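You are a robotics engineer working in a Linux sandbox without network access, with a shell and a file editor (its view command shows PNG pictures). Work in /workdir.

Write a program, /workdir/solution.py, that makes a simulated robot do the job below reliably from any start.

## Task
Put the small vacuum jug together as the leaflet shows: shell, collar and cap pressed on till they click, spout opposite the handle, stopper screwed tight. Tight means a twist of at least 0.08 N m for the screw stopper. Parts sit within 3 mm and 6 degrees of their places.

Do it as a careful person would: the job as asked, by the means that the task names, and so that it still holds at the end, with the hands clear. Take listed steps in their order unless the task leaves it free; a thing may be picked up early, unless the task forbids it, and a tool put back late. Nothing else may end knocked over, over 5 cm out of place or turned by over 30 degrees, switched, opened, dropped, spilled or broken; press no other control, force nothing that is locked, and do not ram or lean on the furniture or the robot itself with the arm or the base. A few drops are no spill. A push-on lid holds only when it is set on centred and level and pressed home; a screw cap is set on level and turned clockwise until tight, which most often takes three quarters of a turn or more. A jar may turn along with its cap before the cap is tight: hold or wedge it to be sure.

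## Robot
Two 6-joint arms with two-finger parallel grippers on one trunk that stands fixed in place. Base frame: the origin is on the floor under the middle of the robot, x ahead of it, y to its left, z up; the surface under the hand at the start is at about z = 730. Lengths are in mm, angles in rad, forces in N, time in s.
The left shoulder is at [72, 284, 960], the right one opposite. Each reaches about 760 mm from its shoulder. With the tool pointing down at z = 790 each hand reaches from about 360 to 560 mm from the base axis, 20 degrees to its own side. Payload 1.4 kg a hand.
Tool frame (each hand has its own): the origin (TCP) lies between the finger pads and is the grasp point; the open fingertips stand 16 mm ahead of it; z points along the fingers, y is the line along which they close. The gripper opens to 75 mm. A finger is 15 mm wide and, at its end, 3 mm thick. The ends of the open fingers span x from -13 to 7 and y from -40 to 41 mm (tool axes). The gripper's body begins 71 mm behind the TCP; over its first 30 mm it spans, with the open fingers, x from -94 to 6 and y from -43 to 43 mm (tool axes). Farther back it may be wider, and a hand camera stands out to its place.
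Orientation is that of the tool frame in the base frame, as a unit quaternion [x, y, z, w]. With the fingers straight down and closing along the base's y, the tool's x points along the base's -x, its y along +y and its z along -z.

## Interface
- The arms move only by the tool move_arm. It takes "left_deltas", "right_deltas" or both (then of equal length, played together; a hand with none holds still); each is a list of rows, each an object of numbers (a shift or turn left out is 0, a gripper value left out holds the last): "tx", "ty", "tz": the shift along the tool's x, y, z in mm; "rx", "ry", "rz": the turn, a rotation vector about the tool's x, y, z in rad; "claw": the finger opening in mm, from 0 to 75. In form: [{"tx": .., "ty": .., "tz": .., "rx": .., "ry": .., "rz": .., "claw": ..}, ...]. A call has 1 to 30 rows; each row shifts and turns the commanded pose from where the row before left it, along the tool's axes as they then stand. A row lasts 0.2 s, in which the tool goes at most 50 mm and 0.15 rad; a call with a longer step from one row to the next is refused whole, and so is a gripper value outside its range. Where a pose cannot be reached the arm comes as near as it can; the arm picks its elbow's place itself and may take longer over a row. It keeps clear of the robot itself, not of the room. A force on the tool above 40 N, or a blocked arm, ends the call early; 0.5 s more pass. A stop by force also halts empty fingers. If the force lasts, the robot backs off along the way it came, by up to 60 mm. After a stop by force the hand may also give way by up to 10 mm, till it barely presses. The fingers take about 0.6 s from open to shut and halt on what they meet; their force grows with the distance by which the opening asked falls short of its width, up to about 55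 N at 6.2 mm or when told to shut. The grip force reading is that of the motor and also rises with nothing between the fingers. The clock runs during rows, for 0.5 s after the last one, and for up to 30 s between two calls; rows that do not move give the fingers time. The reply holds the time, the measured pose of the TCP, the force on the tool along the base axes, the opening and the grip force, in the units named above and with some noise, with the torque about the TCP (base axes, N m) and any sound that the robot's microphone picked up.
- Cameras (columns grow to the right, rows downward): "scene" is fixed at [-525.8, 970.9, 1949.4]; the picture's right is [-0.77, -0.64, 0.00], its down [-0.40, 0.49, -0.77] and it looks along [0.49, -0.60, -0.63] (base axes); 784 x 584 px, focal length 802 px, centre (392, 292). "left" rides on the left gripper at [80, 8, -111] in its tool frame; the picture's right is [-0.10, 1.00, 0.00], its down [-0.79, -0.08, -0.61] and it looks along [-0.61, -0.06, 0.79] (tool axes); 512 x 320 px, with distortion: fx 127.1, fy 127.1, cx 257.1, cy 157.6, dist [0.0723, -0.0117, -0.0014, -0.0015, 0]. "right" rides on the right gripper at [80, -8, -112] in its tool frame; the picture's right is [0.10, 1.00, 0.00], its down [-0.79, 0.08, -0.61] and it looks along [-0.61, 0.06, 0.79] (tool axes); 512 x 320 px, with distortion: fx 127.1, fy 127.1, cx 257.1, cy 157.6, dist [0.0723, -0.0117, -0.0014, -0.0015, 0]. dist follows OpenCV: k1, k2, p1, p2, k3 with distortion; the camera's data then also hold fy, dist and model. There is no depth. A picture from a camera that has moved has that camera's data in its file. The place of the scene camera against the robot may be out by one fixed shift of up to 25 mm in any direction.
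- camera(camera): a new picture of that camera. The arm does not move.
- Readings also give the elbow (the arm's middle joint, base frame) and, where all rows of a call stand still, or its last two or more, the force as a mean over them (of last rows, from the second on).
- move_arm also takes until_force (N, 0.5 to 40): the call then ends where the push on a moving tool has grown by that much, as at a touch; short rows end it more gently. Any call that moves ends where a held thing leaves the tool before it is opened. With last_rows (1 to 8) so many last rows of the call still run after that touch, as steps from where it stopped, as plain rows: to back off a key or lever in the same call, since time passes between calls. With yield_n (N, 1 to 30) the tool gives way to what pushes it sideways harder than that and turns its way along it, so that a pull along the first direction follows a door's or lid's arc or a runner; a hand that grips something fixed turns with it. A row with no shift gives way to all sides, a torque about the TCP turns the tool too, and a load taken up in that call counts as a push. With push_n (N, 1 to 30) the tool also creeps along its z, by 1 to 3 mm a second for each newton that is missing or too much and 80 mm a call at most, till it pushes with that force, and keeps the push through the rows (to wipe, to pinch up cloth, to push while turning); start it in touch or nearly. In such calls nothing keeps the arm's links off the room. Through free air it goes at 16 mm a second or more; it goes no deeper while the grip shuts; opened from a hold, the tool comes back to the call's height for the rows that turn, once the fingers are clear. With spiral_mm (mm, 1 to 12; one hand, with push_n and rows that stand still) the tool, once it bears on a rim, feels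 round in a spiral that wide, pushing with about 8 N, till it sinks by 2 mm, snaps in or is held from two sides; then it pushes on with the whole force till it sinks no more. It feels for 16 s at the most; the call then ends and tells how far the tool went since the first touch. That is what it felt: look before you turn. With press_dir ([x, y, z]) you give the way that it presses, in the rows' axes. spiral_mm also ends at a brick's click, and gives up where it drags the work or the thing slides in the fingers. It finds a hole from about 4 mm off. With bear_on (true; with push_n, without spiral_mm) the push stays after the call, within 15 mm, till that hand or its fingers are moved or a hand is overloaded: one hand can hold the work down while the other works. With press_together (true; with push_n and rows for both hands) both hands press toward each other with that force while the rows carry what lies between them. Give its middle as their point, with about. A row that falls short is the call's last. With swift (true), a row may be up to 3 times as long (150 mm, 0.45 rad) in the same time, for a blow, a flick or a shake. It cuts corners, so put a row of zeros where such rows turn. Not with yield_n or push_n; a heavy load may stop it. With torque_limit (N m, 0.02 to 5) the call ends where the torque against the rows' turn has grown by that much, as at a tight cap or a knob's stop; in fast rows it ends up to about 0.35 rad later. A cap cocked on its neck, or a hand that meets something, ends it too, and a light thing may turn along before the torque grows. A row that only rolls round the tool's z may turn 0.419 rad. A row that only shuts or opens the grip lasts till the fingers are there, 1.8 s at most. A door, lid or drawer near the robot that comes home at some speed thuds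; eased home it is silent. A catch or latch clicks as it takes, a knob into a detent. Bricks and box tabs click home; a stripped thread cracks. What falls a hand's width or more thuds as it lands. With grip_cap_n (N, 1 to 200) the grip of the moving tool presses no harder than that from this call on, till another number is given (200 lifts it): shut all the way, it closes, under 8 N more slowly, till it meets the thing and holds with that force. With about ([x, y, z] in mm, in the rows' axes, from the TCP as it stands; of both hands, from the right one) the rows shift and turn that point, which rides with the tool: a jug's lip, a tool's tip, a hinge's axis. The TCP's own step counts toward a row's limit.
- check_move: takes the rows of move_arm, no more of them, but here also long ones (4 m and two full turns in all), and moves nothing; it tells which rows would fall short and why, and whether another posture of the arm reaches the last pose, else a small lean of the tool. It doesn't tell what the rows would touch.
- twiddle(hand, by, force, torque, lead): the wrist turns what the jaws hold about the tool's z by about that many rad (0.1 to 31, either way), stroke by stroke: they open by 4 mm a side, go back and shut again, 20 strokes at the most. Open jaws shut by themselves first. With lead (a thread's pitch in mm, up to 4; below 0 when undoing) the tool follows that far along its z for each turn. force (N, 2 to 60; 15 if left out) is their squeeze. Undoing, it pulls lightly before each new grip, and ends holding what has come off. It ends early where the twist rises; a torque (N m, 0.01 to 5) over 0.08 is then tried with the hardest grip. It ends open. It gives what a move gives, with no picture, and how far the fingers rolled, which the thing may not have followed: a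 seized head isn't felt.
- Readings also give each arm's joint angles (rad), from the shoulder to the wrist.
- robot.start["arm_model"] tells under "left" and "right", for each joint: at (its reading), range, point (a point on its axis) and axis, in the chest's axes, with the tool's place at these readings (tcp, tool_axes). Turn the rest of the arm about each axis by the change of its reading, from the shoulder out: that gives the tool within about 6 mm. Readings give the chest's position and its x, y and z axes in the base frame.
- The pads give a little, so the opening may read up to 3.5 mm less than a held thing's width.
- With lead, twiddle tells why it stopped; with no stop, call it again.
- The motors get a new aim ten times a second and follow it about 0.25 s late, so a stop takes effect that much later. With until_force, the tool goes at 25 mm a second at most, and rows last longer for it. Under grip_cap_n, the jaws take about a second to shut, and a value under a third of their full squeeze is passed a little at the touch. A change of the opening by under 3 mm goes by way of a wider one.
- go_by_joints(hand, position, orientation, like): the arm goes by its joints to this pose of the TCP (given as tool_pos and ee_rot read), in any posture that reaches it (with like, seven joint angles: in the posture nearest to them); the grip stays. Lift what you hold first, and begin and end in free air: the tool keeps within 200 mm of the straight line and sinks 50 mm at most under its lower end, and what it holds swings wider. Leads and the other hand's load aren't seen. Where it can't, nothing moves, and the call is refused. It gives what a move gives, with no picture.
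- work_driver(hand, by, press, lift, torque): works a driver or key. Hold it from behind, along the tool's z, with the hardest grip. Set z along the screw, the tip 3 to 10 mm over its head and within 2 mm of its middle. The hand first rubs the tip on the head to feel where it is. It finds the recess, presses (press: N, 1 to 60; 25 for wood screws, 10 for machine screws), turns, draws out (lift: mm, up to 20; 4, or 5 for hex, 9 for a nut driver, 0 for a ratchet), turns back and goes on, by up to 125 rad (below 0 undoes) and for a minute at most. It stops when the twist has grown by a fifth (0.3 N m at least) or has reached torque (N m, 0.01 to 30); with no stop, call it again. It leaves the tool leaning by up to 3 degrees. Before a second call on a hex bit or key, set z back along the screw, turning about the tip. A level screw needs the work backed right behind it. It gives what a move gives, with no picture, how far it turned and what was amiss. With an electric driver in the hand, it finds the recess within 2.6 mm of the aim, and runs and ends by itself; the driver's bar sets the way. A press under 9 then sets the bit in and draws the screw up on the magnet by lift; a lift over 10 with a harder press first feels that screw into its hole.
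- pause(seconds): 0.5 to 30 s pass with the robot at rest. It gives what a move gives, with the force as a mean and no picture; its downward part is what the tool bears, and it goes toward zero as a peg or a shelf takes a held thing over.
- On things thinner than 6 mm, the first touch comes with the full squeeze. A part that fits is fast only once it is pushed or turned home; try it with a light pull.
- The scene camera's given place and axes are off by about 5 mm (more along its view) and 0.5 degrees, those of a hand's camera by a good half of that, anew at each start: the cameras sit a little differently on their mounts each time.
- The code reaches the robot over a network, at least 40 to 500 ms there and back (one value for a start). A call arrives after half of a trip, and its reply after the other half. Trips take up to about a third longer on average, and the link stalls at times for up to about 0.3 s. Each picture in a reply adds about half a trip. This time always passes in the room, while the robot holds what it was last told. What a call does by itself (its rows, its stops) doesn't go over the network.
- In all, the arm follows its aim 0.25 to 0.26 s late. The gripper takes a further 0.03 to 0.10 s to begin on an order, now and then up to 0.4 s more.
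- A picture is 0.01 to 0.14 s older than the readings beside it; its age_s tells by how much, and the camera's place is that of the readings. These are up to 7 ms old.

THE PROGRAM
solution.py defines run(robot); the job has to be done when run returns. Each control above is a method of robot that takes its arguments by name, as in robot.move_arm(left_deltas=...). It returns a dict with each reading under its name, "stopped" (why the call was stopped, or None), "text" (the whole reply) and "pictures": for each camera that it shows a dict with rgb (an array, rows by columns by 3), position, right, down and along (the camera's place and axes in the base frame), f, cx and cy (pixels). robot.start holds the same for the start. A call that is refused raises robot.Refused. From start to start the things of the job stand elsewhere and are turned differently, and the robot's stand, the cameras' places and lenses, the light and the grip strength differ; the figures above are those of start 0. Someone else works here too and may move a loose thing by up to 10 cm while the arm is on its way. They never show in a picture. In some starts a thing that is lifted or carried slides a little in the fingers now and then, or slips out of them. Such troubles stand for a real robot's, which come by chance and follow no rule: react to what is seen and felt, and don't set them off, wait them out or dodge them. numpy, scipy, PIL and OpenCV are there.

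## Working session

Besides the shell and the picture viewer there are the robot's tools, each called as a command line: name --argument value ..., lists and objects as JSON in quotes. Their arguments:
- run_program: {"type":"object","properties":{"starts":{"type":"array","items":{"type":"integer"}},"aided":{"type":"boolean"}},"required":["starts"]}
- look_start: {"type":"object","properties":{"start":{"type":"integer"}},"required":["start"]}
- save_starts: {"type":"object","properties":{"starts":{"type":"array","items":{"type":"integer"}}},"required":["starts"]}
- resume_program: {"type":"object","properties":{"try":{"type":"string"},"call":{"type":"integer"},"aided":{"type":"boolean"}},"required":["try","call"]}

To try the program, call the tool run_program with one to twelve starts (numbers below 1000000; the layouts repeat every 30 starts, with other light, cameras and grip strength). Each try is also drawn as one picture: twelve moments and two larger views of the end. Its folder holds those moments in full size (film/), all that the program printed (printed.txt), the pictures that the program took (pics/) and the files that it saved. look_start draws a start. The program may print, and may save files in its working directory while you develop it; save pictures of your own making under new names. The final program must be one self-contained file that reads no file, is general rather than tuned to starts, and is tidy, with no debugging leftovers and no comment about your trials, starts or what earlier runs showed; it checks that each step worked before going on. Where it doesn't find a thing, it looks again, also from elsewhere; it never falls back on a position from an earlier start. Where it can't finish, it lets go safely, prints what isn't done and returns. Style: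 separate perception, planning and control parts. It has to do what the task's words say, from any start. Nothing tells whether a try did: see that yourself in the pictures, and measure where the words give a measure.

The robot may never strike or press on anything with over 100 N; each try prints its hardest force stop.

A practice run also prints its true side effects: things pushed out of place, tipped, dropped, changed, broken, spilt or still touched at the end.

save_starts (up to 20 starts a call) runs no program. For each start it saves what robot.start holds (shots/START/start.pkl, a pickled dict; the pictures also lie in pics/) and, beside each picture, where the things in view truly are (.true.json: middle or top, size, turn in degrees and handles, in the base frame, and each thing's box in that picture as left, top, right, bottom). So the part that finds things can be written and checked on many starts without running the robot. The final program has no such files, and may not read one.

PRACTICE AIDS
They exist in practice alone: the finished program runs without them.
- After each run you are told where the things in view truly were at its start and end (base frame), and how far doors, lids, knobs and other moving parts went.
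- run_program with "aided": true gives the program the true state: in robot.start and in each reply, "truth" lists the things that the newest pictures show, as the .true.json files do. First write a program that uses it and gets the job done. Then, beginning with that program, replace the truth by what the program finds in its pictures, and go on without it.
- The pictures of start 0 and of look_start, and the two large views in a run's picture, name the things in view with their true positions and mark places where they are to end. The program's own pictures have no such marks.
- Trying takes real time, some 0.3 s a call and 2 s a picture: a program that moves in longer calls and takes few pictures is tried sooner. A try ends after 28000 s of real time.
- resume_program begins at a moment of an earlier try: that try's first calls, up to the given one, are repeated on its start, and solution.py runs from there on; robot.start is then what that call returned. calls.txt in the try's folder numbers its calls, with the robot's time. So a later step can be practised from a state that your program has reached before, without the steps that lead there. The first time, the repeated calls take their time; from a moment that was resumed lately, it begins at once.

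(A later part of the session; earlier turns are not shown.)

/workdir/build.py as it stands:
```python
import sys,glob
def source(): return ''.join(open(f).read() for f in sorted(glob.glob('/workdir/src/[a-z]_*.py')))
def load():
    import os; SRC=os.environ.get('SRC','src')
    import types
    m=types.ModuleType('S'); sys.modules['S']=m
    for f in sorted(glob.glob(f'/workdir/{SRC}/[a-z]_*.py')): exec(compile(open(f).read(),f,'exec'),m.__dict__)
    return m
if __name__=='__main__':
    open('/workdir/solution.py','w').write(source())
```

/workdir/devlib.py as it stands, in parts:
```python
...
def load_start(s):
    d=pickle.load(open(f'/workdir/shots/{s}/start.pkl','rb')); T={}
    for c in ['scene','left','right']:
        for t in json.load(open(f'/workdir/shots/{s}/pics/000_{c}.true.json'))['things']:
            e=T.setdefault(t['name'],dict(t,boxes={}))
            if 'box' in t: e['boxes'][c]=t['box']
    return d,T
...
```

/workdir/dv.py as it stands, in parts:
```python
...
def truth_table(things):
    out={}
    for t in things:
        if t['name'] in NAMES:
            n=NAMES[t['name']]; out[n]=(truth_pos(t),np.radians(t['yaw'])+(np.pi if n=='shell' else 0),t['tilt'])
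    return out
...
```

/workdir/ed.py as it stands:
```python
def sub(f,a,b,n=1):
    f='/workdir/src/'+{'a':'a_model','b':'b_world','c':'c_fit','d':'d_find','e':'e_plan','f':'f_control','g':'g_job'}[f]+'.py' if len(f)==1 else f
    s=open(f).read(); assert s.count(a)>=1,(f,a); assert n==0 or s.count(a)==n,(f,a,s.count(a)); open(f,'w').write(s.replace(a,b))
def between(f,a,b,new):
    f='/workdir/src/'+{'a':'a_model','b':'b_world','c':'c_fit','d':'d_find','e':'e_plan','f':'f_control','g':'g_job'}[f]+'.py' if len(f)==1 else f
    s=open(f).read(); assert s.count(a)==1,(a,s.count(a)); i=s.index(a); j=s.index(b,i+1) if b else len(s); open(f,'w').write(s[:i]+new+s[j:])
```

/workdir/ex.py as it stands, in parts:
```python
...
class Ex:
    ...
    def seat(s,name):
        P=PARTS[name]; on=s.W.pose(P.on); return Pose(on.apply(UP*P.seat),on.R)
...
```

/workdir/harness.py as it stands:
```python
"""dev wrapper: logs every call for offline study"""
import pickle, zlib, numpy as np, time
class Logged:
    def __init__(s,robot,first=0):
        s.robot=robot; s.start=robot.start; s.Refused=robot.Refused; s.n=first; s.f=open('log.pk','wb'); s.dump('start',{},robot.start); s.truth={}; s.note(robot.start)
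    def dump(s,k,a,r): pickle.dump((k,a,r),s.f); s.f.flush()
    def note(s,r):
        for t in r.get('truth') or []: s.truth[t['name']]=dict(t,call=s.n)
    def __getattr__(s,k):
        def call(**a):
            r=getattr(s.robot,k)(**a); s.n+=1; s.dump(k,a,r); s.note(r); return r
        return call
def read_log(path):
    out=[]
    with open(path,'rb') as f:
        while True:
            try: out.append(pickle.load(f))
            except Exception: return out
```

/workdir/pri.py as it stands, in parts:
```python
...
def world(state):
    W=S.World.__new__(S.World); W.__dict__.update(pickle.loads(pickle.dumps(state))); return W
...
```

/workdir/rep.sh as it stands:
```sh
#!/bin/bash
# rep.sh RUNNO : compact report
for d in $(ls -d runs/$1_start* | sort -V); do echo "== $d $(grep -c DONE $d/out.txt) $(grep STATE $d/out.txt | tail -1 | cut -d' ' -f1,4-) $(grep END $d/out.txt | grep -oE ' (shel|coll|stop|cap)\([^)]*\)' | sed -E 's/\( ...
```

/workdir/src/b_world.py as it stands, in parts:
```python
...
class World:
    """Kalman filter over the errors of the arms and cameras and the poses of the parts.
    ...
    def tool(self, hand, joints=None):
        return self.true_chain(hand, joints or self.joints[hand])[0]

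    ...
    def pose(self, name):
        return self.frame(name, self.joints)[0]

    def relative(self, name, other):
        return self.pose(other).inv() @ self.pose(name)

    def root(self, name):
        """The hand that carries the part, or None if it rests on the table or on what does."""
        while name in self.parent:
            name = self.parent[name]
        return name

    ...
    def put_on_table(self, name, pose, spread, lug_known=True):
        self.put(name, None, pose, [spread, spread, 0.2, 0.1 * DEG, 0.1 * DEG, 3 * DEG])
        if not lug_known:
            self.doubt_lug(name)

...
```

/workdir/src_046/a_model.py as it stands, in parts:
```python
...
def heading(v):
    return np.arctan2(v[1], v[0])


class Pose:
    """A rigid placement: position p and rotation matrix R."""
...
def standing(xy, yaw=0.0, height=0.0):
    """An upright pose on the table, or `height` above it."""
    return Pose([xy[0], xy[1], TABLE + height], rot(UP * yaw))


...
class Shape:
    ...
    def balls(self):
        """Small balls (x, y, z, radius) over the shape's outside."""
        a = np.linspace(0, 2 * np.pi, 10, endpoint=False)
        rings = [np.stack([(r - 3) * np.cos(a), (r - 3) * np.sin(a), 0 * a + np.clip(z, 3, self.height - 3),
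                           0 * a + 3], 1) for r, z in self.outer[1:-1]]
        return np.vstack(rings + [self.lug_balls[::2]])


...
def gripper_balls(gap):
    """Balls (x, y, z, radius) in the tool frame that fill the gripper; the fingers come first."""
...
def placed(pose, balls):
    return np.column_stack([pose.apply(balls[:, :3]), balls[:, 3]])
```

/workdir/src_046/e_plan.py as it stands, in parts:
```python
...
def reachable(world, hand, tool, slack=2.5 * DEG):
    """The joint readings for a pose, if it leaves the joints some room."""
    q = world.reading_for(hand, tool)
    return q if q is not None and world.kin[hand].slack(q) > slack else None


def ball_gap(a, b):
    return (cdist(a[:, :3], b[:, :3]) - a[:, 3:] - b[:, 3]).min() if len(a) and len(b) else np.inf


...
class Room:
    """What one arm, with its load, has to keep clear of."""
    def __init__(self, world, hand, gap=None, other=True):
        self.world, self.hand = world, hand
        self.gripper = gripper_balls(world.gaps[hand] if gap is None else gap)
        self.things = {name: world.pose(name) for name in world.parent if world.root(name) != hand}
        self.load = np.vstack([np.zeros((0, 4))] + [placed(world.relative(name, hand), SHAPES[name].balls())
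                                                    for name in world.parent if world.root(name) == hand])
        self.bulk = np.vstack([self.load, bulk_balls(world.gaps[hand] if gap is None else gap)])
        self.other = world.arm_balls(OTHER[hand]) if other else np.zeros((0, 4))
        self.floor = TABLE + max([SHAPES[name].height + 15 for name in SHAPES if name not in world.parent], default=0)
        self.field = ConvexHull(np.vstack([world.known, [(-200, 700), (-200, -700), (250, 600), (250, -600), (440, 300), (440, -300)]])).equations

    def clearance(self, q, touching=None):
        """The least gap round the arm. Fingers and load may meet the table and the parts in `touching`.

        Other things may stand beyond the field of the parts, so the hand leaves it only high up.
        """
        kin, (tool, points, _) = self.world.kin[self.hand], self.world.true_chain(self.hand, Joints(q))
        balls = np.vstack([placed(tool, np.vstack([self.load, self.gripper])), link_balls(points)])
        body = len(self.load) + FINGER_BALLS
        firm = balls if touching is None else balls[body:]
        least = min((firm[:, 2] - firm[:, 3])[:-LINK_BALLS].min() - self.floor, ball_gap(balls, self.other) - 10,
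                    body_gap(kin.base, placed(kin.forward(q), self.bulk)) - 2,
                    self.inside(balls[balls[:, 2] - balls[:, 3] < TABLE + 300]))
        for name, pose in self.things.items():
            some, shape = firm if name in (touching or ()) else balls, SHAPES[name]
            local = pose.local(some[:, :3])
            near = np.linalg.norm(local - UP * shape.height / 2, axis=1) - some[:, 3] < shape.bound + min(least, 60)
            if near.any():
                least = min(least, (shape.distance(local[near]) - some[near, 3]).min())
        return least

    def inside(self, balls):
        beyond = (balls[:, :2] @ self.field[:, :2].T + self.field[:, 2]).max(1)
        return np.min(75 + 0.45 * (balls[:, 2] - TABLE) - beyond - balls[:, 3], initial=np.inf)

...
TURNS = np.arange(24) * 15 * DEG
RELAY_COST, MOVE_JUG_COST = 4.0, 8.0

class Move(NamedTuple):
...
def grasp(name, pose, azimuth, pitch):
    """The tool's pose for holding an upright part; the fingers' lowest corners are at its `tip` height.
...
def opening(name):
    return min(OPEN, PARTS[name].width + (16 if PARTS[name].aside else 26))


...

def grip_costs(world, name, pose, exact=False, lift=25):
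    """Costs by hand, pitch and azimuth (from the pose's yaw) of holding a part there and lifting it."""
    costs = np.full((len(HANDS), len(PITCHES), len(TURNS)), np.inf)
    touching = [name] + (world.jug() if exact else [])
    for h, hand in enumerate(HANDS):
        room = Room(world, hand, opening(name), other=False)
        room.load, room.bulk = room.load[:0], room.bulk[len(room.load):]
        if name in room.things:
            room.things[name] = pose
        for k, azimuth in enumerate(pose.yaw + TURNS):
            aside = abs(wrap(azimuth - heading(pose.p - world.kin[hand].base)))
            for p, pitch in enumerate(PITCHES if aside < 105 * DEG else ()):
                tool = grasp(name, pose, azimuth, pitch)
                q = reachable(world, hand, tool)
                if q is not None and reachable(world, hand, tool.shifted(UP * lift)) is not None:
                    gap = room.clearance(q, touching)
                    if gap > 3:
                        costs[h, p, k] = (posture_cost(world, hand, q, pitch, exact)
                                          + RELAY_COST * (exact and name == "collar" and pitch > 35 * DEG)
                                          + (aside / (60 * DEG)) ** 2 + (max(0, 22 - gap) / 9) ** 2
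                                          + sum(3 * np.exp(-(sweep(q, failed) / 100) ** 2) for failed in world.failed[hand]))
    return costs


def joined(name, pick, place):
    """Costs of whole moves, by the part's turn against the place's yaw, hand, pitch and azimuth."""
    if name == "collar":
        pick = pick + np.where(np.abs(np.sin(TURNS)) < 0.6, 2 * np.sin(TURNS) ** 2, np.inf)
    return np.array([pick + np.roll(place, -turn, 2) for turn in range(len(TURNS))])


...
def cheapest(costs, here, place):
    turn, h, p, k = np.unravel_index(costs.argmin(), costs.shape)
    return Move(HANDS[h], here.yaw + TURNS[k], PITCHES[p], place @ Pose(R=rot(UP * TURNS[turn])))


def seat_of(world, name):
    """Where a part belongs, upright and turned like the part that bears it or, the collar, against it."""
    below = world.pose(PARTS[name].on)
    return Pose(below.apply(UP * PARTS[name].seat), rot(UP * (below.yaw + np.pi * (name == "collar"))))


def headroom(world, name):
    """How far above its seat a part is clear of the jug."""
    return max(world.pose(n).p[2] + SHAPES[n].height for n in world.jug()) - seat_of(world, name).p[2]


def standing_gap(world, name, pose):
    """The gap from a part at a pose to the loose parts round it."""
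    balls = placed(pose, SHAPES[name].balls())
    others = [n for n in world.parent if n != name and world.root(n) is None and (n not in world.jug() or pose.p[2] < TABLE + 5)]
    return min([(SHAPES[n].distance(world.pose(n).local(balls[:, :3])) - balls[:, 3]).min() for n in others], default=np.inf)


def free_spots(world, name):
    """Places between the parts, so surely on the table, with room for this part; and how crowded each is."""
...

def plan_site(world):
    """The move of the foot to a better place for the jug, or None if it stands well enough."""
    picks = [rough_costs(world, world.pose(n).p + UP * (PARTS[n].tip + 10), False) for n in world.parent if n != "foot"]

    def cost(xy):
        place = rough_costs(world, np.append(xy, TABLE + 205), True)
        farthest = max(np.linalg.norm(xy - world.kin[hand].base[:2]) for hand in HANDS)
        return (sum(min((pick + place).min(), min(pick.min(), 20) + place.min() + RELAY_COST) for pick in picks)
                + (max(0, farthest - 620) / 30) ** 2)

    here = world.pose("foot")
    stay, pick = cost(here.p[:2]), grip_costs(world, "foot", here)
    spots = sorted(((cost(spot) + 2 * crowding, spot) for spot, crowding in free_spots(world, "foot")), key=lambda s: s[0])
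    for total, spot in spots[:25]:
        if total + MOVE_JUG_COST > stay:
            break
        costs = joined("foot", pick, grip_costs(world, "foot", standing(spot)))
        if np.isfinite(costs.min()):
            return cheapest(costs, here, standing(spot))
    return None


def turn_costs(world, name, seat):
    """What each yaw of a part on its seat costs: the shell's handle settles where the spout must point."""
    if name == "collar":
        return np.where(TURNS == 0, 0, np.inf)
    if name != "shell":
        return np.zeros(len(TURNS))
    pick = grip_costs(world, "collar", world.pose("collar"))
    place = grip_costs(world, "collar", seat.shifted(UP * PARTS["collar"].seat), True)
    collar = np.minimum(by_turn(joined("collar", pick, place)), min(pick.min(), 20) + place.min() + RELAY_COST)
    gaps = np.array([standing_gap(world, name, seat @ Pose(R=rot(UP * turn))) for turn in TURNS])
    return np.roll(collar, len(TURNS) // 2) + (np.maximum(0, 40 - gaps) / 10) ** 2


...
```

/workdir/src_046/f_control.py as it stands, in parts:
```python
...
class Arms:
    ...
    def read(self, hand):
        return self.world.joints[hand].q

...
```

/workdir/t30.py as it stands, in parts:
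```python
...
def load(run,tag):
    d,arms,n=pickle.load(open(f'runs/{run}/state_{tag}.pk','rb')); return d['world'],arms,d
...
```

```bash
cd /workdir; bash rep.sh 046 150 | grep -v "#recov"
```

```text
== runs/046_start163 8 [457] t=1371 cpu=89 rss=391  shel z742-890 y-45 t0 coll z876-917 y-43 t0 stop z909-936 y78 t0 cap z926-941 y128 t0 turned 543
[101] trouble a pose is out of the left arm's reach  shel(437,155 z900-1060 y-26 t4)
[251] #fastened collar 1.4  shel(432,164 z742-890 y-43 t0) coll(455,143 z876-917 y-41 t0)
[445] bring/go/travel r [391.2 -268.5 895.8] F [1.0 -0.2 2.7] gap 23.2 STOP stopped in row 13 (right hand): the held thing left the tool; the commande
[446] trouble stopped in row 13 (right hand): the held thing left the tool; the commanded pose is now the measured one  cap(389,-280 z730-745 y84 t0)
== runs/046_start164 8 [570] t=1686 cpu=98 rss=340  shel z742-890 y-104 t0 coll z876-917 y-104 t0 stop z909-936 y-104 t0 cap z926-941 y125 t0 turned 546
[186] trouble the hand does not get to the seal  seal(390,-290 z730-740 y-56 t0)
[345] #fastened collar 1.1  shel(482,26 z742-890 y-102 t0) coll(476,-4 z876-917 y-102 t0)
== runs/046_start165 8 [416] t=1336 cpu=83 rss=351  shel z742-890 y-39 t0 coll z876-917 y-40 t0 stop z909-936 y-162 t0 cap z926-941 y-129 t0 turned 564
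[227] #fastened collar 0.3  shel(328,-1 z742-890 y-17 t0) coll(358,-10 z876-917 y-17 t0)
== runs/046_start166 6 [374] t=1098 cpu=119 rss=434  
[234] #fastened collar 1.3  shel(346,36 z742-890 y60 t0) coll(361,63 z876-917 y61 t0)
[273] trouble no arm can bring the stopper to its place  stop(240,18 z730-757 y171 t0)
[283] trouble no arm can bring the stopper to its place  stop(240,18 z730-757 y171 t0)
[292] trouble no arm can bring the stopper to its place  stop(240,18 z730-757 y171 t0)
[319] trouble no arm can bring the stopper to its place  stop(240,18 z730-757 y171 t0)
[330] trouble no arm can bring the stopper to its place  stop(240,18 z730-757 y171 t0)
[339] trouble no arm can bring the stopper to its place  stop(240,18 z730-757 y171 t0)
[365] trouble no arm can bring the stopper to its place  stop(240,18 z730-757 y171 t0)
[374] trouble no arm can bring the stopper to its place  stop(240,18 z730-757 y171 t0)
[374] TROUBLE gave up on the stopper  stop(240,18 z730-757 y171 t0)
[374] STATE trouble t=1098 cpu=119 rss=434
== runs/046_start167 8 [412] t=1293 cpu=83 rss=347  shel z742-890 y13 t0 coll z876-917 y14 t0 stop z909-936 y38 t0 cap z926-941 y-65 t0 turned 544
[227] #fastened collar 0.5  shel(357,44 z742-890 y15 t0) coll(387,52 z876-917 y16 t0)
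== runs/046_start168 8 [562] t=1804 cpu=107 rss=366  shel z742-890 y104 t0 coll z876-917 y102 t0 stop z909-936 y-63 t0 cap z926-941 y103 t0 turned 551
[58] trouble the liner is not where it should be  line(601,1 z730-880 y-107 t0)
[327] #fastened collar 0.3  shel(527,170 z742-890 y107 t0) coll(518,200 z876-917 y105 t0)
== runs/046_start169 8 [420] t=1225 cpu=82 rss=374  shel z742-890 y-112 t0 coll z876-917 y-114 t0 stop z909-936 y-64 t0 cap z926-941 y-66 t0 turned 551
[218] #fastened collar 1.0  shel(448,272 z742-890 y-106 t0) coll(440,243 z876-917 y-107 t0)
== runs/046_start170 8 [386] t=1239 cpu=80 rss=351  shel z742-890 y-68 t0 coll z876-917 y-69 t0 stop z909-936 y105 t0 cap z926-941 y42 t0 turned 546
[198] #fastened collar 0.5  shel(355,149 z742-890 y-66 t0) coll(368,121 z876-917 y-66 t0)
== runs/046_start171 8 [419] t=1335 cpu=85 rss=371  shel z742-890 y55 t0 coll z876-917 y55 t0 stop z909-936 y-164 t0 cap z926-941 y-134 t0 turned 545
[169] trouble the seal does not sit in its place  seal(351,71 z890-901 y-179 t0)
[239] #fastened collar 0.1  shel(341,52 z742-890 y58 t0) coll(357,78 z876-917 y58 t0)
== runs/046_start172 8 [567] t=1734 cpu=107 rss=391  shel z742-890 y161 t0 coll z876-917 y160 t0 stop z909-936 y-92 t0 cap z926-941 y-97 t0 turned 563
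[130] trouble the shell is not where it should be  shel(433,206 z881-1082 y153 t22)
[146] trouble in recover the shell is not where it should be  shel(510,94 z730-878 y150 t0)
[323] #fastened collar 0.2  shel(463,205 z742-890 y166 t0) coll(433,213 z876-917 y165 t0)
[338] trouble stopped in row 10 (right hand): the held thing left the tool; the commanded pose is now the measured one  infu(542,-240 z730-810 y67 t0)
== runs/046_start173 8 [449] t=1381 cpu=92 rss=342  shel z742-890 y-55 t0 coll z876-917 y-56 t0 stop z909-936 y77 t0 cap z926-941 y160 t0 turned 562
[241] #fastened collar 0.7  shel(334,-37 z742-890 y-46 t0) coll(356,-59 z876-917 y-47 t0)
[245] trouble the infuser is not where it should be  infu(328,-338 z730-810 y101 t0)
== runs/046_start174 8 [463] t=1508 cpu=96 rss=372  shel z742-890 y40 t0 coll z876-917 y41 t0 stop z909-936 y-37 t0 cap z926-941 y121 t0 turned 547
[49] trouble the buffer does not sit in its place  buff(329,264 z741-763 y29 t5)
[279] #fastened collar 0.2  shel(315,248 z742-890 y43 t0) coll(337,270 z876-917 y44 t0)
```

```bash
cd /workdir && cat t30.py; cat > t52.py <<'E'
from t30 import *
W,A,d=load('046_start166','t273')
name='stopper'; here=W.pose(name); seat=seat_of(W,name)
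print(here.p,seat.p,W.pose('shell').yaw/DEG)
pick=grip_costs(W,name,here); place=grip_costs(W,name,seat,True,headroom(W,name)+14)
print('pick',pick.min(2).round(1)); print('place',place.min(2).round(1))
for hand in HANDS:
    room=Room(W,hand,opening(name),other=False); b=heading(here.p-W.kin[hand].base)
    print(hand,b/DEG)
    for pitch in np.r_[-40,-30,PITCHES[:9]/DEG]:
        row=''
        for a in range(-120,121,15):
            t=grasp(name,here,b+a*DEG,pitch*DEG); q=reachable(W,hand,t)
            row+='   .' if q is None else '%4d'%room.clearance(q,[name])
        print('%4d'%pitch,row)
E
OMP_NUM_THREADS=1 python t52.py
```

```text
from dv import *
from S import *
import sys
def load(run,tag):
    d,arms,n=pickle.load(open(f'runs/{run}/state_{tag}.pk','rb')); return d['world'],arms,d
if __name__=='__main__':
  for run,tag,name,hand,az,p in (('040_start111','t165','seal','left',59,0),('040_start106','t256','stopper','right',60,27),('040_start106','t316','stopper','left',-105,10)):
    W,arms,d=load(run,tag); R=Room(W,hand); q=reachable(W,hand,grasp(name,W.pose(name),az*DEG,p*DEG))
    print(run,'q',q/DEG,'now',W.joints[hand].q/DEG,'root',W.root(name),R.clearance(W.joints[hand].q))
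    for h in (0,10,20,30,45,60,100): print(h,R.raised(q,h)/DEG,'%.1f %.1f'%(R.clearance(R.raised(q,h)),R.clearance(R.raised(q,h),[name])))
    print(W.kin[hand].limits.T/DEG)
[238.6   16.45 730.18] [356.37  55.88 909.09] -119.63299760533066
pick [[inf inf inf inf inf inf inf inf inf inf inf inf inf]
 [inf inf inf inf inf inf inf inf inf inf inf inf inf]]
place [[2.5 1.7 0.6 0.1 0.5 0.8 1.3 1.8 2.3 2.7 3.1 3.9 4.7]
 [inf inf inf inf 1.  0.8 1.3 1.8 2.3 2.7 3.1 3.9 4.7]]
left -57.785260870870786
 -40  -75 -74 -73 -71 -54 -30   .   .   .   .   . -35 -57 -71 -57 -40 -30
 -30  -85 -85 -85 -73 -53 -29  -4 -12 -10 -15 -26 -39 -61 -57 -61 -42 -27
 -20  -85 -85 -80 -66 -48 -27  -4 -13 -15 -16 -22 -39 -51 -47 -58 -50 -24
 -10  -80 -77 -69 -57 -42 -23  -4 -13  -7 -14 -18 -37 -38 -34 -37 -40 -17
   0  -65 -63 -57 -47 -34 -20  -4  -3  -6 -17 -15 -30 -23 -16 -19 -31 -16
  10    . -47 -42 -35 -26 -15  -4  -1  -8 -21 -20 -19 -17 -15 -14 -17   .
  20    . -60 -37 -22 -16 -10  -4  -3 -21 -37 -37 -37 -36 -34 -33 -31   .
  27    . -60 -39 -12 -10  -6  -3  -5 -26 -37 -37 -37 -37 -37 -37 -37   .
  34    .   . -36 -15  -3  -3  -3  -7 -31 -37 -37 -37 -37 -37 -37   .   .
  40    .   . -37 -34 -15  -6  -4  -9 -34 -37 -37 -37 -37 -37 -37   .   .
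  45    .   . -52 -46 -22  -8  -4 -10 -25 -26 -27 -28 -28 -28 -29   .   .
right 60.56796919763255
 -40  -14 -13 -26 -34 -56   .   .   .   .   .   .   . -56 -76 -80 -80 -81
 -30   -8 -17 -24 -37 -59 -56 -59   .   .   .  -5 -30 -53 -73 -85 -85 -85
 -20  -13 -17 -21 -37 -60 -53 -49 -46 -23 -12  -5 -27 -48 -66 -79 -85 -85
 -10   -9 -14 -18 -36 -46 -42 -36 -40 -18 -10  -5 -24 -42 -57 -68 -76 -78
   0    . -18 -15 -29 -24 -16 -18 -30 -18  -6  -4 -20 -34 -46 -56 -61 -63
  10    . -13 -15 -17 -18 -19 -19 -19 -13   0  -4 -15 -25 -34 -41 -45   .
  20    . -32 -34 -35 -36 -37 -37 -37 -21  -2  -2  -9 -16 -21 -25 -28   .
  27    .   . -37 -37 -37 -37 -37 -37 -26  -4  -2  -5  -9 -12 -14 -16   .
  34    .   . -37 -37 -37 -37 -37 -37 -30  -5  -1  -2  -2  -3 -16 -29   .
  40    .   . -37 -37 -37 -37 -37 -37 -33  -6  -2   0  -1  -5 -17   .   .
  45    .   . -31 -30 -30 -29 -29 -28 -28  -7  -2  -4  -7  -7 -14   .   .
```

```bash
cd /workdir && sed -n '/^\[12[2-9]\]/,/^\[147\]/p' runs/046_start172/out.txt | cut -c1-210; echo; sed -n '/^\[9[7-9]\]/,/^\[102\]/p' runs/046_start163/out.txt | cut -c1-210;  echo; sed -n '/^\[17[6-9]\]/,/^\[187\]/p' runs/046_start164/out.txt | cut -c1-170
```

```text
[122] grip/settle/sway l [454.0 394.3 877.4] F [1.7 0.1 -0.3] gap 74.4  
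[123] take/grip/fingers l [453.9 394.6 877.4] F [-0.3 0.1 -1.0] gap 50.0  
[124] insist/step/take l [451.8 394.4 902.5] F [-1.1 -0.5 -4.7] gap 50.0  
[125]   look left shel 0.71/1.0 foot 0.83/0.4 line 0.83/0.8  pinch[-0.6 0.8 147.9] {shel -20 147.9 -0.3 75} | true [478.0 395.0] z754-904 t1 err [-4.7 -2.8 -0.8] yaw 178 err -0.3
[126] bring/go/travel l [455.1 203.2 1198.6] F [2.5 0.2 3.0] gap 50.0  
[127] bring/go/travel l  off[1.1 -1.8 171.5] lean[-0.5 0.5] F [4.7 -1.9 2.6] gap 49.6  
[128] watch/<genexpr>/travel r  off[1.1 -1.9 171.2] lean[-0.5 0.5] F [-5.4 -3.7 -0.5] gap 74.7  
[129]   look right shel 0.00/0.6 foot 0.79/0.7 line 0.58/1.0  off[1.0 -2.0 171.3] lean[-0.5 0.5] pinch[-0.6 0.7 147.9] {shel -20 147.9 -0.4 77} | true [433.0 206.0] z881-1082 t22 err [23.0 -10.5 5.4] yaw 153 er
[130]   look left shel 0.00/1.0 foot 0.00/0.4 line 0.00/0.3  off[0.1 -2.4 171.6] lean[-0.5 0.6] pinch[-0.6 0.7 147.9] {shel -20 147.9 -0.4 77} | true [433.0 206.0] z881-1082 t22 err [22.2 -10.9 5.6] yaw 153 err
[130] trouble the shell is not where it should be  shel(433,206 z881-1082 y153 t22)
[130] STATE t130 t=443 cpu=39 rss=366
[131] recover/free_hands/relax l  off[1.1 -3.0 170.5] lean[-0.5 0.6] F [4.8 -0.5 1.8] gap 49.6  
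[132]   look scene shel 0.00/0.9 foot 0.68/0.7 line 0.83/0.6  off[1.2 -2.9 170.5] lean[-0.5 0.6] pinch[-0.6 0.7 147.9] {shel -20 147.9 -0.4 77} | true [434.0 206.0] z880-1081 t22 err [22.1 -11.6 5.6] yaw 153 er
[133]   look left shel 0.00/1.0 foot 0.00/0.4 line 0.00/0.3  off[0.5 -2.7 170.2] lean[-0.5 0.6] pinch[-0.6 0.7 147.9] {shel -20 147.9 -0.4 77} | true [434.0 206.0] z880-1081 t22 err [21.5 -11.3 5.3] yaw 153 err
[134]   look right shel 0.00/0.6 foot 0.80/0.7 line 0.56/1.0  off[0.5 -2.7 170.3] lean[-0.5 0.6] pinch[-0.6 0.7 147.9] {shel -20 147.9 -0.4 77} | true [434.0 206.0] z880-1081 t22 err [21.5 -11.3 5.3] yaw 153 er
[135] go/park/travel r  off[0.7 -2.9 170.3] lean[-0.4 0.6] F [1.0 1.4 -2.7] gap 74.7  
[136] put_down/go/travel l [533.2 80.3 901.9] F [1.5 -1.0 0.4] gap 49.6  
[137]   look left shel 0.36/1.0  pinch[4.0 2.2 151.2] {shel -26 151.2 4.4 78} | true [530.0 80.0] z722-923 t22 err [6.6 -11.6 0.7] yaw 143 err -4.2
[138] put_down/settle/sway l [538.5 78.7 891.4] F [5.5 -1.8 -0.5] gap 49.6  
[139] put_down/settle/sway l [537.4 81.2 891.9] F [5.6 -1.7 -0.4] gap 49.6  
[140] put_down/glide/sway l [538.1 82.2 886.9] F [3.1 -1.7 2.0] gap 49.6  
[141] put_down/glide/sway l [538.4 81.7 887.2] F [3.8 -2.4 1.8] gap 49.6  
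[142] put_down/glide/sway l [539.6 81.1 887.6] F [-2.1 1.2 -1.5] gap 49.6  
[143] put_down/let_go/relax l [539.3 81.5 887.3] F [-3.1 1.4 -1.5] gap 49.6  
[144] put_down/let_go/fingers l [539.2 81.0 887.1] F [-0.1 -0.2 -0.6] gap 74.7  
[145] free_hands/put_down/let_go l [538.5 81.2 923.3] F [-5.8 2.8 -2.8] gap 74.7  
[146]   look left shel 0.00/0.9  | true [510.0 94.0] z730-878 t0 err [43.2 -26.4 0.0] yaw 150 err -10.5
[146] trouble in recover the shell is not where it should be  shel(510,94 z730-878 y150 t0)
[147] recover/free_hands/relax l [539.1 81.4 924.3] F [4.4 -2.2 0.5] gap 74.7  

[97] bring/go/travel l [467.7 221.7 1090.8] F [-5.1 1.5 -5.4] gap 49.8  
[98] bring/go/travel l  off[6.9 -0.0 168.1] lean[-0.9 0.2] F [8.3 -2.6 2.8] gap 49.8  
[99] watch/<genexpr>/travel r  off[6.1 -0.7 168.3] lean[-0.7 0.3] F [4.1 2.0 -0.6] gap 75.0  
[100]   look right foot 0.83/0.7 line 0.67/1.0 shel 0.71/1.0  off[10.6 -8.0 166.3] lean[-2.6 3.3] pinch[-0.5 0.1 151.9] {shel -23 151.9 0.5 -57} | true [437.0 155.0] z900-1060 t4 err [-4.7 7.4 0.5] yaw -26 err 
[101]   look left line 0.95/0.3 shel 0.75/1.0  off[11.5 -6.3 166.8] lean[-2.8 3.0] pinch[-0.9 0.5 152.1] {shel -24 152.1 1.1 -57} | true [437.0 155.0] z900-1060 t4 err [-4.0 8.7 1.0] yaw -26 err -0.1
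[101] trouble a pose is out of the left arm's reach  shel(437,155 z900-1060 y-26 t4)
[101] STATE t101 t=353 cpu=36 rss=374
[102] recover/free_hands/relax l  off[12.4 -5.7 166.8] lean[-2.8 2.9] F [3.9 -1.0 0.0] gap 49.8  

[176] take/grip/fingers r [487.5 -126.4 884.1] F [-0.1 -0.2 0.0] gap 74.9  
[177] grip/go/travel r [387.1 -286.3 779.3] F [3.5 0.8 -1.9] gap 74.9  
[178]   look right foot 0.95/0.2 line 0.99/0.2 shel 0.73/1.0 seal 0.74/1.0  | true [390.0 -290.0] z730-740 t0 err [-2.2 1.2 0.1]
[179] step/take/grip r [390.4 -289.1 754.0] F [1.2 0.7 3.1] gap 74.9  
[180] grip/settle/sway r [389.1 -290.0 751.3] F [0.2 0.0 0.0] gap 74.9  
[181]   look right foot 0.94/0.1 line 0.99/0.2 shel 0.72/0.9 seal 0.69/1.0  | true [390.0 -290.0] z730-740 t0 err [-2.3 1.3 0.1]
[182] grip/settle/sway r [383.6 -290.4 741.3] F [-1.3 -0.1 0.7] gap 74.5  
[183] grip/settle/sway r [383.5 -289.9 741.2] F [-2.5 -0.1 3.5] gap 74.5  
[184] grip/settle/sway r [383.8 -289.6 741.2] F [-4.1 -1.7 3.8] gap 74.5  
[185] grip/settle/sway r [394.9 -287.0 744.9] F [-0.3 -0.6 0.8] gap 74.9  
[186] grip/settle/sway r [394.3 -285.7 745.4] F [1.5 -0.5 0.0] gap 74.9  
[186] trouble the hand does not get to the seal  seal(390,-290 z730-740 y-56 t0)
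[186] STATE t186 t=618 cpu=49 rss=340
[187] recover/free_hands/relax l [479.2 3.0 935.5] F [-1.4 0.8 -0.8] gap 74.9  
```

```bash
cd /workdir && cat > t53.py <<'E'
from dv import *
from S import *
import re,glob,sys
from harness import read_log
for d in sorted(glob.glob('runs/04[456]_start*')):
    lines=open(d+'/out.txt').read().splitlines(); name=None; calls={}; pit={}
    for l in lines:
        m=re.match(r'\[(\d+)\] MOVE (\w+) (\w+)',l)
        if m: name,hand=m[2],m[3]; key=(name,hand,int(m[1]))
        if name in('shell','liner'):
            m=re.match(r'\[(\d+)\] (bring|put_down)/go/travel (\w)',l)
            if m and m[3]==hand[0]: calls.setdefault(key,[]).append(int(m[1]))
            m=re.search(r'pinch.*true .* t(\d+) err',l)
            if m: pit.setdefault(key,[]).append(int(m[1]))
    L=read_log(d+'/log.pk'); o=''
    for key,cs in calls.items():
        hand=key[1]; k=cs[0]-1
        while L[k][0]!='move_arm': k-=1
        R0=R=Rotation.from_quat(L[k][2][hand+'_ee_rot']).as_matrix(); up=R0.T@UP; mx=0; z=zz=L[k][2][hand+'_tool_pos'][2]
        for c in cs:
            for r in L[c][1][hand+'_deltas']:
                z+=(R@[r['tx'],r['ty'],r['tz']])[2]; zz=max(z,zz)
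                R=R@rot([r['rx'],r['ry'],r['rz']]); mx=max(mx,np.arccos(min(1,(R@up)[2]))/DEG)
        o+=' | %s max %d z%d t%s'%(key[0][:2],mx,zz,pit.get(key,[])[:2])
    print(d[5:],o); del L
E
OMP_NUM_THREADS=1 python t53.py
```

```text
044_start126  | li max 4 z931 t[0, 1] | sh max 10 z1096 t[0, 0]
044_start133  | li max 3 z935 t[0, 0] | sh max 25 z1104 t[0, 0]
044_start134  | li max 3 z939 t[0, 1] | sh max 2 z1088 t[0, 0]
044_start136  | li max 3 z975 t[0, 1] | sh max 3 z1089 t[1, 1]
044_start138  | li max 3 z936 t[0, 1] | sh max 5 z1088 t[0, 3]
044_start141  | li max 2 z938 t[0, 0] | sh max 18 z1104 t[1, 0]
044_start142  | li max 3 z941 t[0, 0] | sh max 8 z1076 t[1, 0]
044_start143  | li max 3 z953 t[0, 0] | sh max 3 z1113 t[0, 0]
044_start146  | li max 3 z939 t[1, 1] | sh max 12 z1096 t[0, 3]
044_start149  | li max 3 z932 t[0, 0] | sh max 4 z1084 t[0, 0]
045_start150  | li max 2 z939 t[0, 1] | sh max 2 z1101 t[0, 0]
045_start151  | li max 3 z946 t[0, 0] | sh max 2 z1087 t[1, 0]
045_start152  | li max 3 z932 t[0, 1] | sh max 7 z1098 t[0, 0]
045_start153  | li max 3 z931 t[0, 1] | sh max 11 z1111 t[0, 0]
045_start154  | li max 3 z932 t[1, 0] | sh max 5 z1070 t[0, 0]
045_start155  | li max 3 z955 t[0, 1] | sh max 13 z1105 t[0, 1]
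045_start157  | li max 2 z937 t[0, 0] | sh max 7 z1093 t[0, 0]
045_start158  | li max 2 z943 t[0, 0] | sh max 5 z1094 t[0, 3] | sh max 1 z1070 t[0, 1]
045_start159  | li max 3 z947 t[0, 1] | sh max 10 z1101 t[0, 1]
045_start160  | li max 2 z939 t[0, 0] | sh max 3 z1088 t[0, 0]
045_start161  | li max 1 z943 t[0, 0] | sh max 25 z1203 t[0, 0]
045_start162  | li max 3 z941 t[0, 0] | sh max 6 z1087 t[0, 0]
046_start163  | li max 2 z931 t[0, 0] | sh max 13 z1128 t[0, 4] | sh max 2 z1080 t[0, 0]
046_start164  | li max 3 z935 t[0, 1] | sh max 3 z1088 t[0, 0]
046_start165  | li max 2 z945 t[0, 0] | sh max 15 z1105 t[0, 1]
046_start166  | li max 3 z977 t[0, 1] | sh max 4 z1096 t[1, 1]
046_start167  | li max 3 z936 t[0, 0] | sh max 9 z1091 t[0, 0]
046_start168  | li max 1 z951 t[1, 1] | sh max 2 z1075 t[0, 1]
046_start169  | li max 2 z938 t[0, 0] | sh max 6 z1099 t[0, 0]
046_start170  | li max 2 z936 t[0, 0] | sh max 3 z1093 t[0, 3]
046_start171  | li max 3 z938 t[0, 1] | sh max 15 z1101 t[0, 0]
046_start172  | li max 3 z943 t[1, 0] | sh max 43 z1278 t[1, 22] | sh max 11 z1107 t[1, 5]
046_start173  | li max 3 z955 t[0, 1] | sh max 3 z1114 t[0, 0]
046_start174  | li max 2 z961 t[0, 1] | sh max 17 z1104 t[0, 0]
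```

```bash
cd /workdir && python - <<'E'
from ed import *
sub('e','''def grip_costs(world, name, pose, exact=False, lift=25):
    """Costs by hand, pitch and azimuth (from the pose's yaw) of holding a part there and lifting it."""''','''def grip_costs(world, name, pose, exact=False, lift=25, things=None):
    """Costs by hand, pitch and azimuth (from the pose's yaw) of holding a part there and lifting it.

    `things` gives the poses of the parts round it, if these are not the present ones.
    """''')
sub('e','''        room.load, room.bulk = room.load[:0], room.bulk[len(room.load):]
''','''        room.load, room.bulk, room.things = room.load[:0], room.bulk[len(room.load):], things or room.things
''')
sub('e','''                    if gap > 3:
''','''                    if gap > -1:
''')
sub('e','''(max(0, 22 - gap) / 9) ** 2
''','''(max(0, 22 - gap) / 9) ** 2 + 3 * max(0, 4 - gap)
''')
sub('e','def plan_site(world):','''def later_grips(world, site):
    """For each part that waits near the site, the costs of the grips that the jug's body would leave."""
    waiting = list(PARTS)[list(PARTS).index("shell") + 1:]
    for k, name in enumerate(waiting):
        things, away = {n: world.pose(n) for n in waiting[k:]}, site - world.pose(name).p[:2]
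        if np.linalg.norm(away) < 230:
            things.setdefault("collar", standing(site, heading(away), PARTS["shell"].seat + PARTS["collar"].seat))
            things["shell"] = standing(site, heading(away), PARTS["shell"].seat)
            yield name, grip_costs(world, name, things[name], things=things)


def plan_site(world):''')
between('e','''    here = world.pose("foot")
    stay, pick''','def turn_costs(','''    def hindrance(xy):
        return sum(2 * np.clip(costs.min() - 4, 0, 20) for _, costs in later_grips(world, xy))

    here = world.pose("foot")
    best, pick = (cost(here.p[:2]) + hindrance(here.p[:2]) - MOVE_JUG_COST, None), grip_costs(world, "foot", here)
    spots = sorted(((cost(spot) + 2 * crowding, spot) for spot, crowding in free_spots(world, "foot")), key=lambda s: s[0])
    for total, spot in spots[:25]:
        if total < best[0] - 1:
            costs = joined("foot", pick, grip_costs(world, "foot", standing(spot)))
            if np.isfinite(costs.min()):
                best = min(best, (total + hindrance(spot), cheapest(costs, here, standing(spot))), key=lambda b: b[0])
    return best[1]


def handle_costs(world, seat):
    """What each yaw of the shell's handle adds to the grips of the parts that wait round the jug."""
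    poses = [seat @ Pose(R=rot(UP * turn)) for turn in TURNS]
    total = (np.maximum(0, 40 - np.array([standing_gap(world, "shell", pose) for pose in poses])) / 10) ** 2
    handles = [placed(pose, SHAPES["shell"].lug_balls) for pose in poses]
    for name, costs in later_grips(world, seat.p[:2]):
        pose, options = world.pose(name), []
        for h, p, k in zip(*np.unravel_index(np.argsort(costs, None)[:60], costs.shape)):
            gripper = placed(grasp(name, pose, pose.yaw + TURNS[k], PITCHES[p]), gripper_balls(opening(name)))
            options.append([costs[h, p, k] + (max(0, 22 - ball_gap(gripper, handle)) / 6) ** 2 for handle in handles])
        total += np.minimum(np.min(options, 0), 40) - min(costs.min(), 40)
    return total


''')
sub('e','''    gaps = np.array([standing_gap(world, name, seat @ Pose(R=rot(UP * turn))) for turn in TURNS])
    return np.roll(collar, len(TURNS) // 2) + (np.maximum(0, 40 - gaps) / 10) ** 2''','''    return np.roll(collar, len(TURNS) // 2) + handle_costs(world, seat)''')
sub('e','''        self.other = world.arm_balls''','''        self.hanging = [world.relative(name, hand).R[:, 2] for name in world.parent
                        if world.root(name) == hand and PARTS[name].weight > 1 and world.pose(name).tilt < 30 * DEG]
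        self.other = world.arm_balls''')
sub('e','''        Other things may stand beyond the field of the parts, so the hand leaves it only high up.
''','''        Other things may stand beyond the field of the parts, so the hand leaves it only high up.
        A heavy part would swing in the fingers, so its lean counts like a want of room.
''')
sub('e','''                    self.inside(balls[balls[:, 2] - balls[:, 3] < TABLE + 300]))
''','''                    self.inside(balls[balls[:, 2] - balls[:, 3] < TABLE + 300]),
                    *(70 - 2 * np.arccos(min(tool.R[2] @ axis, 1)) / DEG for axis in self.hanging))
''')
E
cat t12.py
```

```text
from dv import *
from S import *
import sys,time
for s in map(int,sys.argv[1:]):
    d,T=load_start(s); W=World(d); t0=time.time()
    for n,(p,y,t) in truth_table(T.values()).items(): W.put_on_table(n,standing(p,y),1); W.known=np.vstack([W.known,p[:2]])
    m=plan_site(W); out=['%2d foot %s'%(s,W.pose('foot').p[:2].round())]
    f=lambda m:'%s%d'%(m.hand[0],round(m.pitch/DEG))
    if m: out.append('-%s->%s'%(f(m),m.goal.p[:2].round())); W.put_on_table('foot',m.goal,1)
    for n in list(PARTS)[1:]:
        for k in range(3):
            try: m,fin=plan_move(W,n)
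            except Trouble as e: out.append('FAIL '+n); W.put(n,PARTS[n].on,seat_of(W,n),np.ones(6)); break
            if fin:
                q=W.reading_for(m.hand,grasp(n,m.goal,m.azimuth+m.goal.yaw-W.pose(n).yaw,m.pitch))
                out.append('%s:%s/%d'%(n[:3],f(m),q[2]/DEG)); W.put(n,PARTS[n].on,m.goal,np.ones(6)); break
            out.append('RELAY(%s)'%f(m)); W.put_on_table(n,m.goal,1)
    print(*out,'%ds'%(time.time()-t0),flush=True)
```

```bash
cd /workdir && export OMP_NUM_THREADS=1; (python t12.py $(seq 0 14) > v/p0.txt & python t12.py $(seq 15 29) > v/p1.txt; wait); cat v/p0.txt v/p1.txt
```

```text
 0 foot [389. -37.] buf:r0/73 lin:r20/93 she:l27/87 sea:r-10/72 col:r10/73 inf:l40/100 sto:r20/85 cap:r20/83 8s
 1 foot [325.  44.] buf:l10/107 lin:l20/108 she:l20/107 sea:l0/78 col:r20/84 inf:r20/81 sto:r20/80 cap:r20/79 8s
 2 foot [317.  11.] buf:l10/102 lin:l10/90 she:l20/100 sea:r10/81 col:l27/102 inf:r27/100 sto:r20/90 cap:r10/73 6s
 3 foot [440. 105.] buf:l10/88 lin:l20/91 she:l27/98 sea:l20/88 col:l10/71 inf:l34/103 sto:l40/111 cap:r40/70 6s
 4 foot [365.  57.] buf:l45/142 lin:l20/102 she:l20/101 sea:l27/108 col:l34/115 inf:r27/80 sto:r27/80 cap:l10/78 5s
 5 foot [398. 201.] buf:l27/132 lin:l27/121 she:l20/111 sea:l34/125 RELAY(r27) col:l10/96 inf:l45/133 sto:l40/127 RELAY(r10) cap:l10/90 11s
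 6 foot [609. -18.] -r40->[392.  39.] buf:l27/114 lin:l10/77 she:l20/92 sea:l10/74 col:l10/73 inf:r27/78 sto:r53/117 cap:r27/77 7s
 7 foot [362. -22.] buf:r0/78 lin:l20/87 she:l27/90 sea:r10/78 col:l20/71 inf:r20/88 sto:r10/72 cap:r20/87 5s
 8 foot [535.  34.] buf:l27/71 lin:l34/72 she:l40/82 sea:r40/66 col:l34/68 inf:r45/71 sto:r45/71 cap:l40/74 6s
 9 foot [396.  89.] buf:l0/83 lin:l20/100 she:l20/99 sea:r34/81 RELAY(r27) col:l0/72 inf:r34/77 sto:l20/92 cap:r34/75 8s
10 foot [495. 120.] buf:l20/88 lin:l20/76 she:l27/86 sea:l20/72 RELAY(r34) col:l27/73 inf:r49/70 sto:l27/79 RELAY(r20) cap:l27/78 18s
11 foot [485. 249.] buf:l10/88 lin:l10/75 she:l27/99 sea:l10/72 col:l27/83 inf:l34/103 sto:l20/82 cap:l20/81 6s
12 foot [247. 241.] -l-20->[372. 250.] buf:l20/132 lin:l10/110 she:l20/118 sea:l0/96 col:l20/114 inf:l45/139 sto:l20/112 cap:l0/89 8s
13 foot [449. 148.] -l0->[313.   4.] buf:l0/86 lin:l27/112 she:l20/100 sea:r27/107 col:r10/82 inf:l10/80 sto:r10/78 cap:r10/76 9s
14 foot [477.   4.] buf:l20/72 lin:r45/100 she:l34/84 sea:r34/80 RELAY(r0) col:r34/71 inf:r34/76 sto:r34/75 cap:r45/92 9s
15 foot [450.  54.] buf:l10/75 lin:r34/80 she:l27/89 sea:r34/77 col:r34/70 inf:r34/72 sto:r34/71 cap:r34/70 6s
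16 foot [357.  55.] buf:l-10/74 lin:l20/104 she:l20/102 sea:l10/87 col:r20/71 inf:l10/82 sto:l0/68 cap:r27/81 9s
17 foot [378.  50.] buf:l10/96 lin:l20/98 she:l20/96 sea:r20/72 col:r27/82 inf:r27/79 sto:l20/90 cap:r27/77 6s
18 foot [521. 191.] buf:l20/87 lin:l34/97 she:l27/85 RELAY(r40) sea:l27/84 col:l27/81 RELAY(r10) inf:l27/79 RELAY(r27) sto:l27/78 cap:l34/88 13s
19 foot [442. 251.] buf:l20/115 lin:l10/90 she:l34/113 sea:l27/110 col:l20/95 RELAY(r40) inf:l10/82 sto:l10/81 RELAY(r0) cap:l10/80 12s
20 foot [364. 128.] buf:l20/125 lin:l0/89 she:l20/112 sea:l27/118 col:l34/125 inf:l34/121 sto:l10/93 cap:r34/70 5s
21 foot [353.  71.] buf:l0/92 lin:l0/81 she:l27/108 sea:l-20/77 col:l20/97 inf:l10/86 sto:l10/86 cap:r27/77 6s
22 foot [ 656. -193.] -r45->[441. 212.] RELAY(r45) buf:l20/114 lin:l27/111 she:l20/101 sea:l10/85 RELAY(r27) col:l10/84 RELAY(r20) inf:l10/80 sto:l34/112 RELAY(r10) cap:l10/78 18s
23 foot [350. -53.] buf:l10/77 lin:r27/114 she:l34/101 sea:r10/88 RELAY(r49) col:r0/82 inf:r10/83 sto:r10/83 cap:r10/81 10s
24 foot [331. 263.] buf:l10/133 lin:l20/130 she:l20/129 sea:l0/107 RELAY(r20) col:l0/108 inf:l0/102 sto:l10/112 cap:l27/126 9s
25 foot [397.  23.] buf:l20/100 lin:l10/72 she:l27/97 sea:l20/85 col:l27/94 inf:r27/81 sto:l20/79 cap:r27/79 7s
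26 foot [509. 288.] -l10->[362. 235.] buf:l10/124 lin:l10/112 she:l20/119 sea:l0/98 col:l20/117 inf:r53/74 sto:l34/129 cap:l10/102 5s
27 foot [325.  32.] buf:l0/91 lin:l0/79 she:l20/103 sea:r10/73 col:l20/100 inf:r20/84 sto:l10/84 cap:r10/65 8s
28 foot [338. -17.] buf:l10/90 lin:l20/93 she:l20/92 sea:r10/83 col:r10/82 inf:r20/92 sto:r10/77 cap:r27/100 6s
29 foot [682.  13.] -l49->[432.  36.] buf:l27/103 lin:l27/93 she:l27/89 sea:r27/73 RELAY(r10) col:r27/72 inf:r34/81 sto:r34/81 cap:r34/79 10s
```

```bash
cd /workdir && export OMP_NUM_THREADS=1; cat > t54.py <<'E'
from dv import *
from S import *
import sys
for s in map(int,sys.argv[1:]):
    d,T=load_start(s); W=World(d)
    for n,(p,y,t) in truth_table(T.values()).items(): W.put_on_table(n,standing(p,y),1); W.known=np.vstack([W.known,p[:2]])
    print(s,[(n,round(c.min(),1),round(grip_costs(W,n,W.pose(n),things={n:W.pose(n)}).min(),1)) for n,c in later_grips(W,W.pose('foot').p[:2])])
E
python t54.py $(seq 0 29) | sed 's/np.float64//g'; python - <<'E'
from t30 import *
W,A,d=load('046_start166','pre_buffer')
print([(n,round(c.min(),1)) for n,c in later_grips(W,W.pose('foot').p[:2])]); m=plan_site(W); print(m and m.goal.p)
W,A,d=load('046_start166','pre_shell')
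print([(n,round(c.min(),1)) for n,c in later_grips(W,W.pose('foot').p[:2])]); s=seat_of(W,'shell'); print(s.yaw/DEG,handle_costs(W,s).round())
E
```

```text
0 [('seal', (0.3), (0.1)), ('stopper', (0.0), (0.0))]
1 [('seal', (0.2), (0.0)), ('cap', (0.0), (0.0))]
2 [('collar', (0.0), (0.0))]
3 [('seal', (0.0), (0.0)), ('collar', (0.0), (0.0)), ('infuser', (0.4), (0.4))]
4 [('seal', (0.5), (0.4)), ('cap', (0.1), (0.0))]
5 []
6 [('stopper', (5.8), (5.8))]
7 [('collar', (0.3), (0.2)), ('infuser', (0.0), (0.0))]
8 [('seal', (0.2), (0.2)), ('collar', (0.0), (0.0))]
9 [('stopper', (0.0), (0.0))]
10 [('seal', (0.0), (0.0)), ('collar', (0.4), (0.4)), ('stopper', (0.0), (0.0))]
11 [('seal', (0.0), (0.0)), ('stopper', (0.5), (0.2))]
12 [('seal', (0.0), (0.0)), ('cap', (0.0), (0.0))]
13 [('collar', (0.1), (0.1)), ('infuser', (0.0), (0.0))]
14 [('collar', (0.1), (0.1)), ('stopper', (0.4), (0.0))]
15 []
16 [('seal', (0.4), (0.0)), ('infuser', (0.1), (0.1)), ('stopper', (1.6), (0.0)), ('cap', (0.3), (0.3))]
17 [('seal', (0.2), (0.1)), ('stopper', (0.3), (0.3))]
18 []
19 []
20 [('stopper', (0.1), (0.1))]
21 [('collar', (0.4), (0.2)), ('infuser', (0.0), (0.0)), ('stopper', (0.1), (0.0))]
22 [('collar', (0.2), (0.2)), ('infuser', (0.1), (0.1))]
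23 [('seal', (0.0), (0.0)), ('stopper', (0.2), (0.1))]
24 [('infuser', (0.1), (0.0))]
25 [('seal', (0.0), (0.0)), ('infuser', (0.1), (0.1)), ('stopper', (0.4), (0.0))]
26 []
27 [('seal', (0.0), (0.0)), ('collar', (0.2), (0.2)), ('stopper', (0.0), (0.0))]
28 [('infuser', (0.3), (0.3)), ('stopper', (0.0), (0.0))]
29 [('collar', (0.1), (0.1))]
[('seal', np.float64(0.3)), ('infuser', np.float64(0.1)), ('stopper', np.float64(3.7)), ('cap', np.float64(0.3))]
None
[('seal', np.float64(0.3)), ('infuser', np.float64(0.1)), ('stopper', np.float64(3.7)), ('cap', np.float64(0.3))]
0.31844386141129855 [ 0.  0.  0.  0.  0.  0.  1.  0.  0.  0.  0.  0.  2.  8. 29. 29. 21.  2.  0.  0.  0.  0.  0.  0.]
```

```bash
cd /workdir && sed -i 's/^RELAY_COST, MOVE_JUG_COST = 4.0, 8.0/RELAY_COST, MOVE_JUG_COST = 4.0, 7.0/' src/e_plan.py && python build.py && python -c "import solution" && rm -rf src_047 && cp -r src src_047
```

```text
(no output)
```

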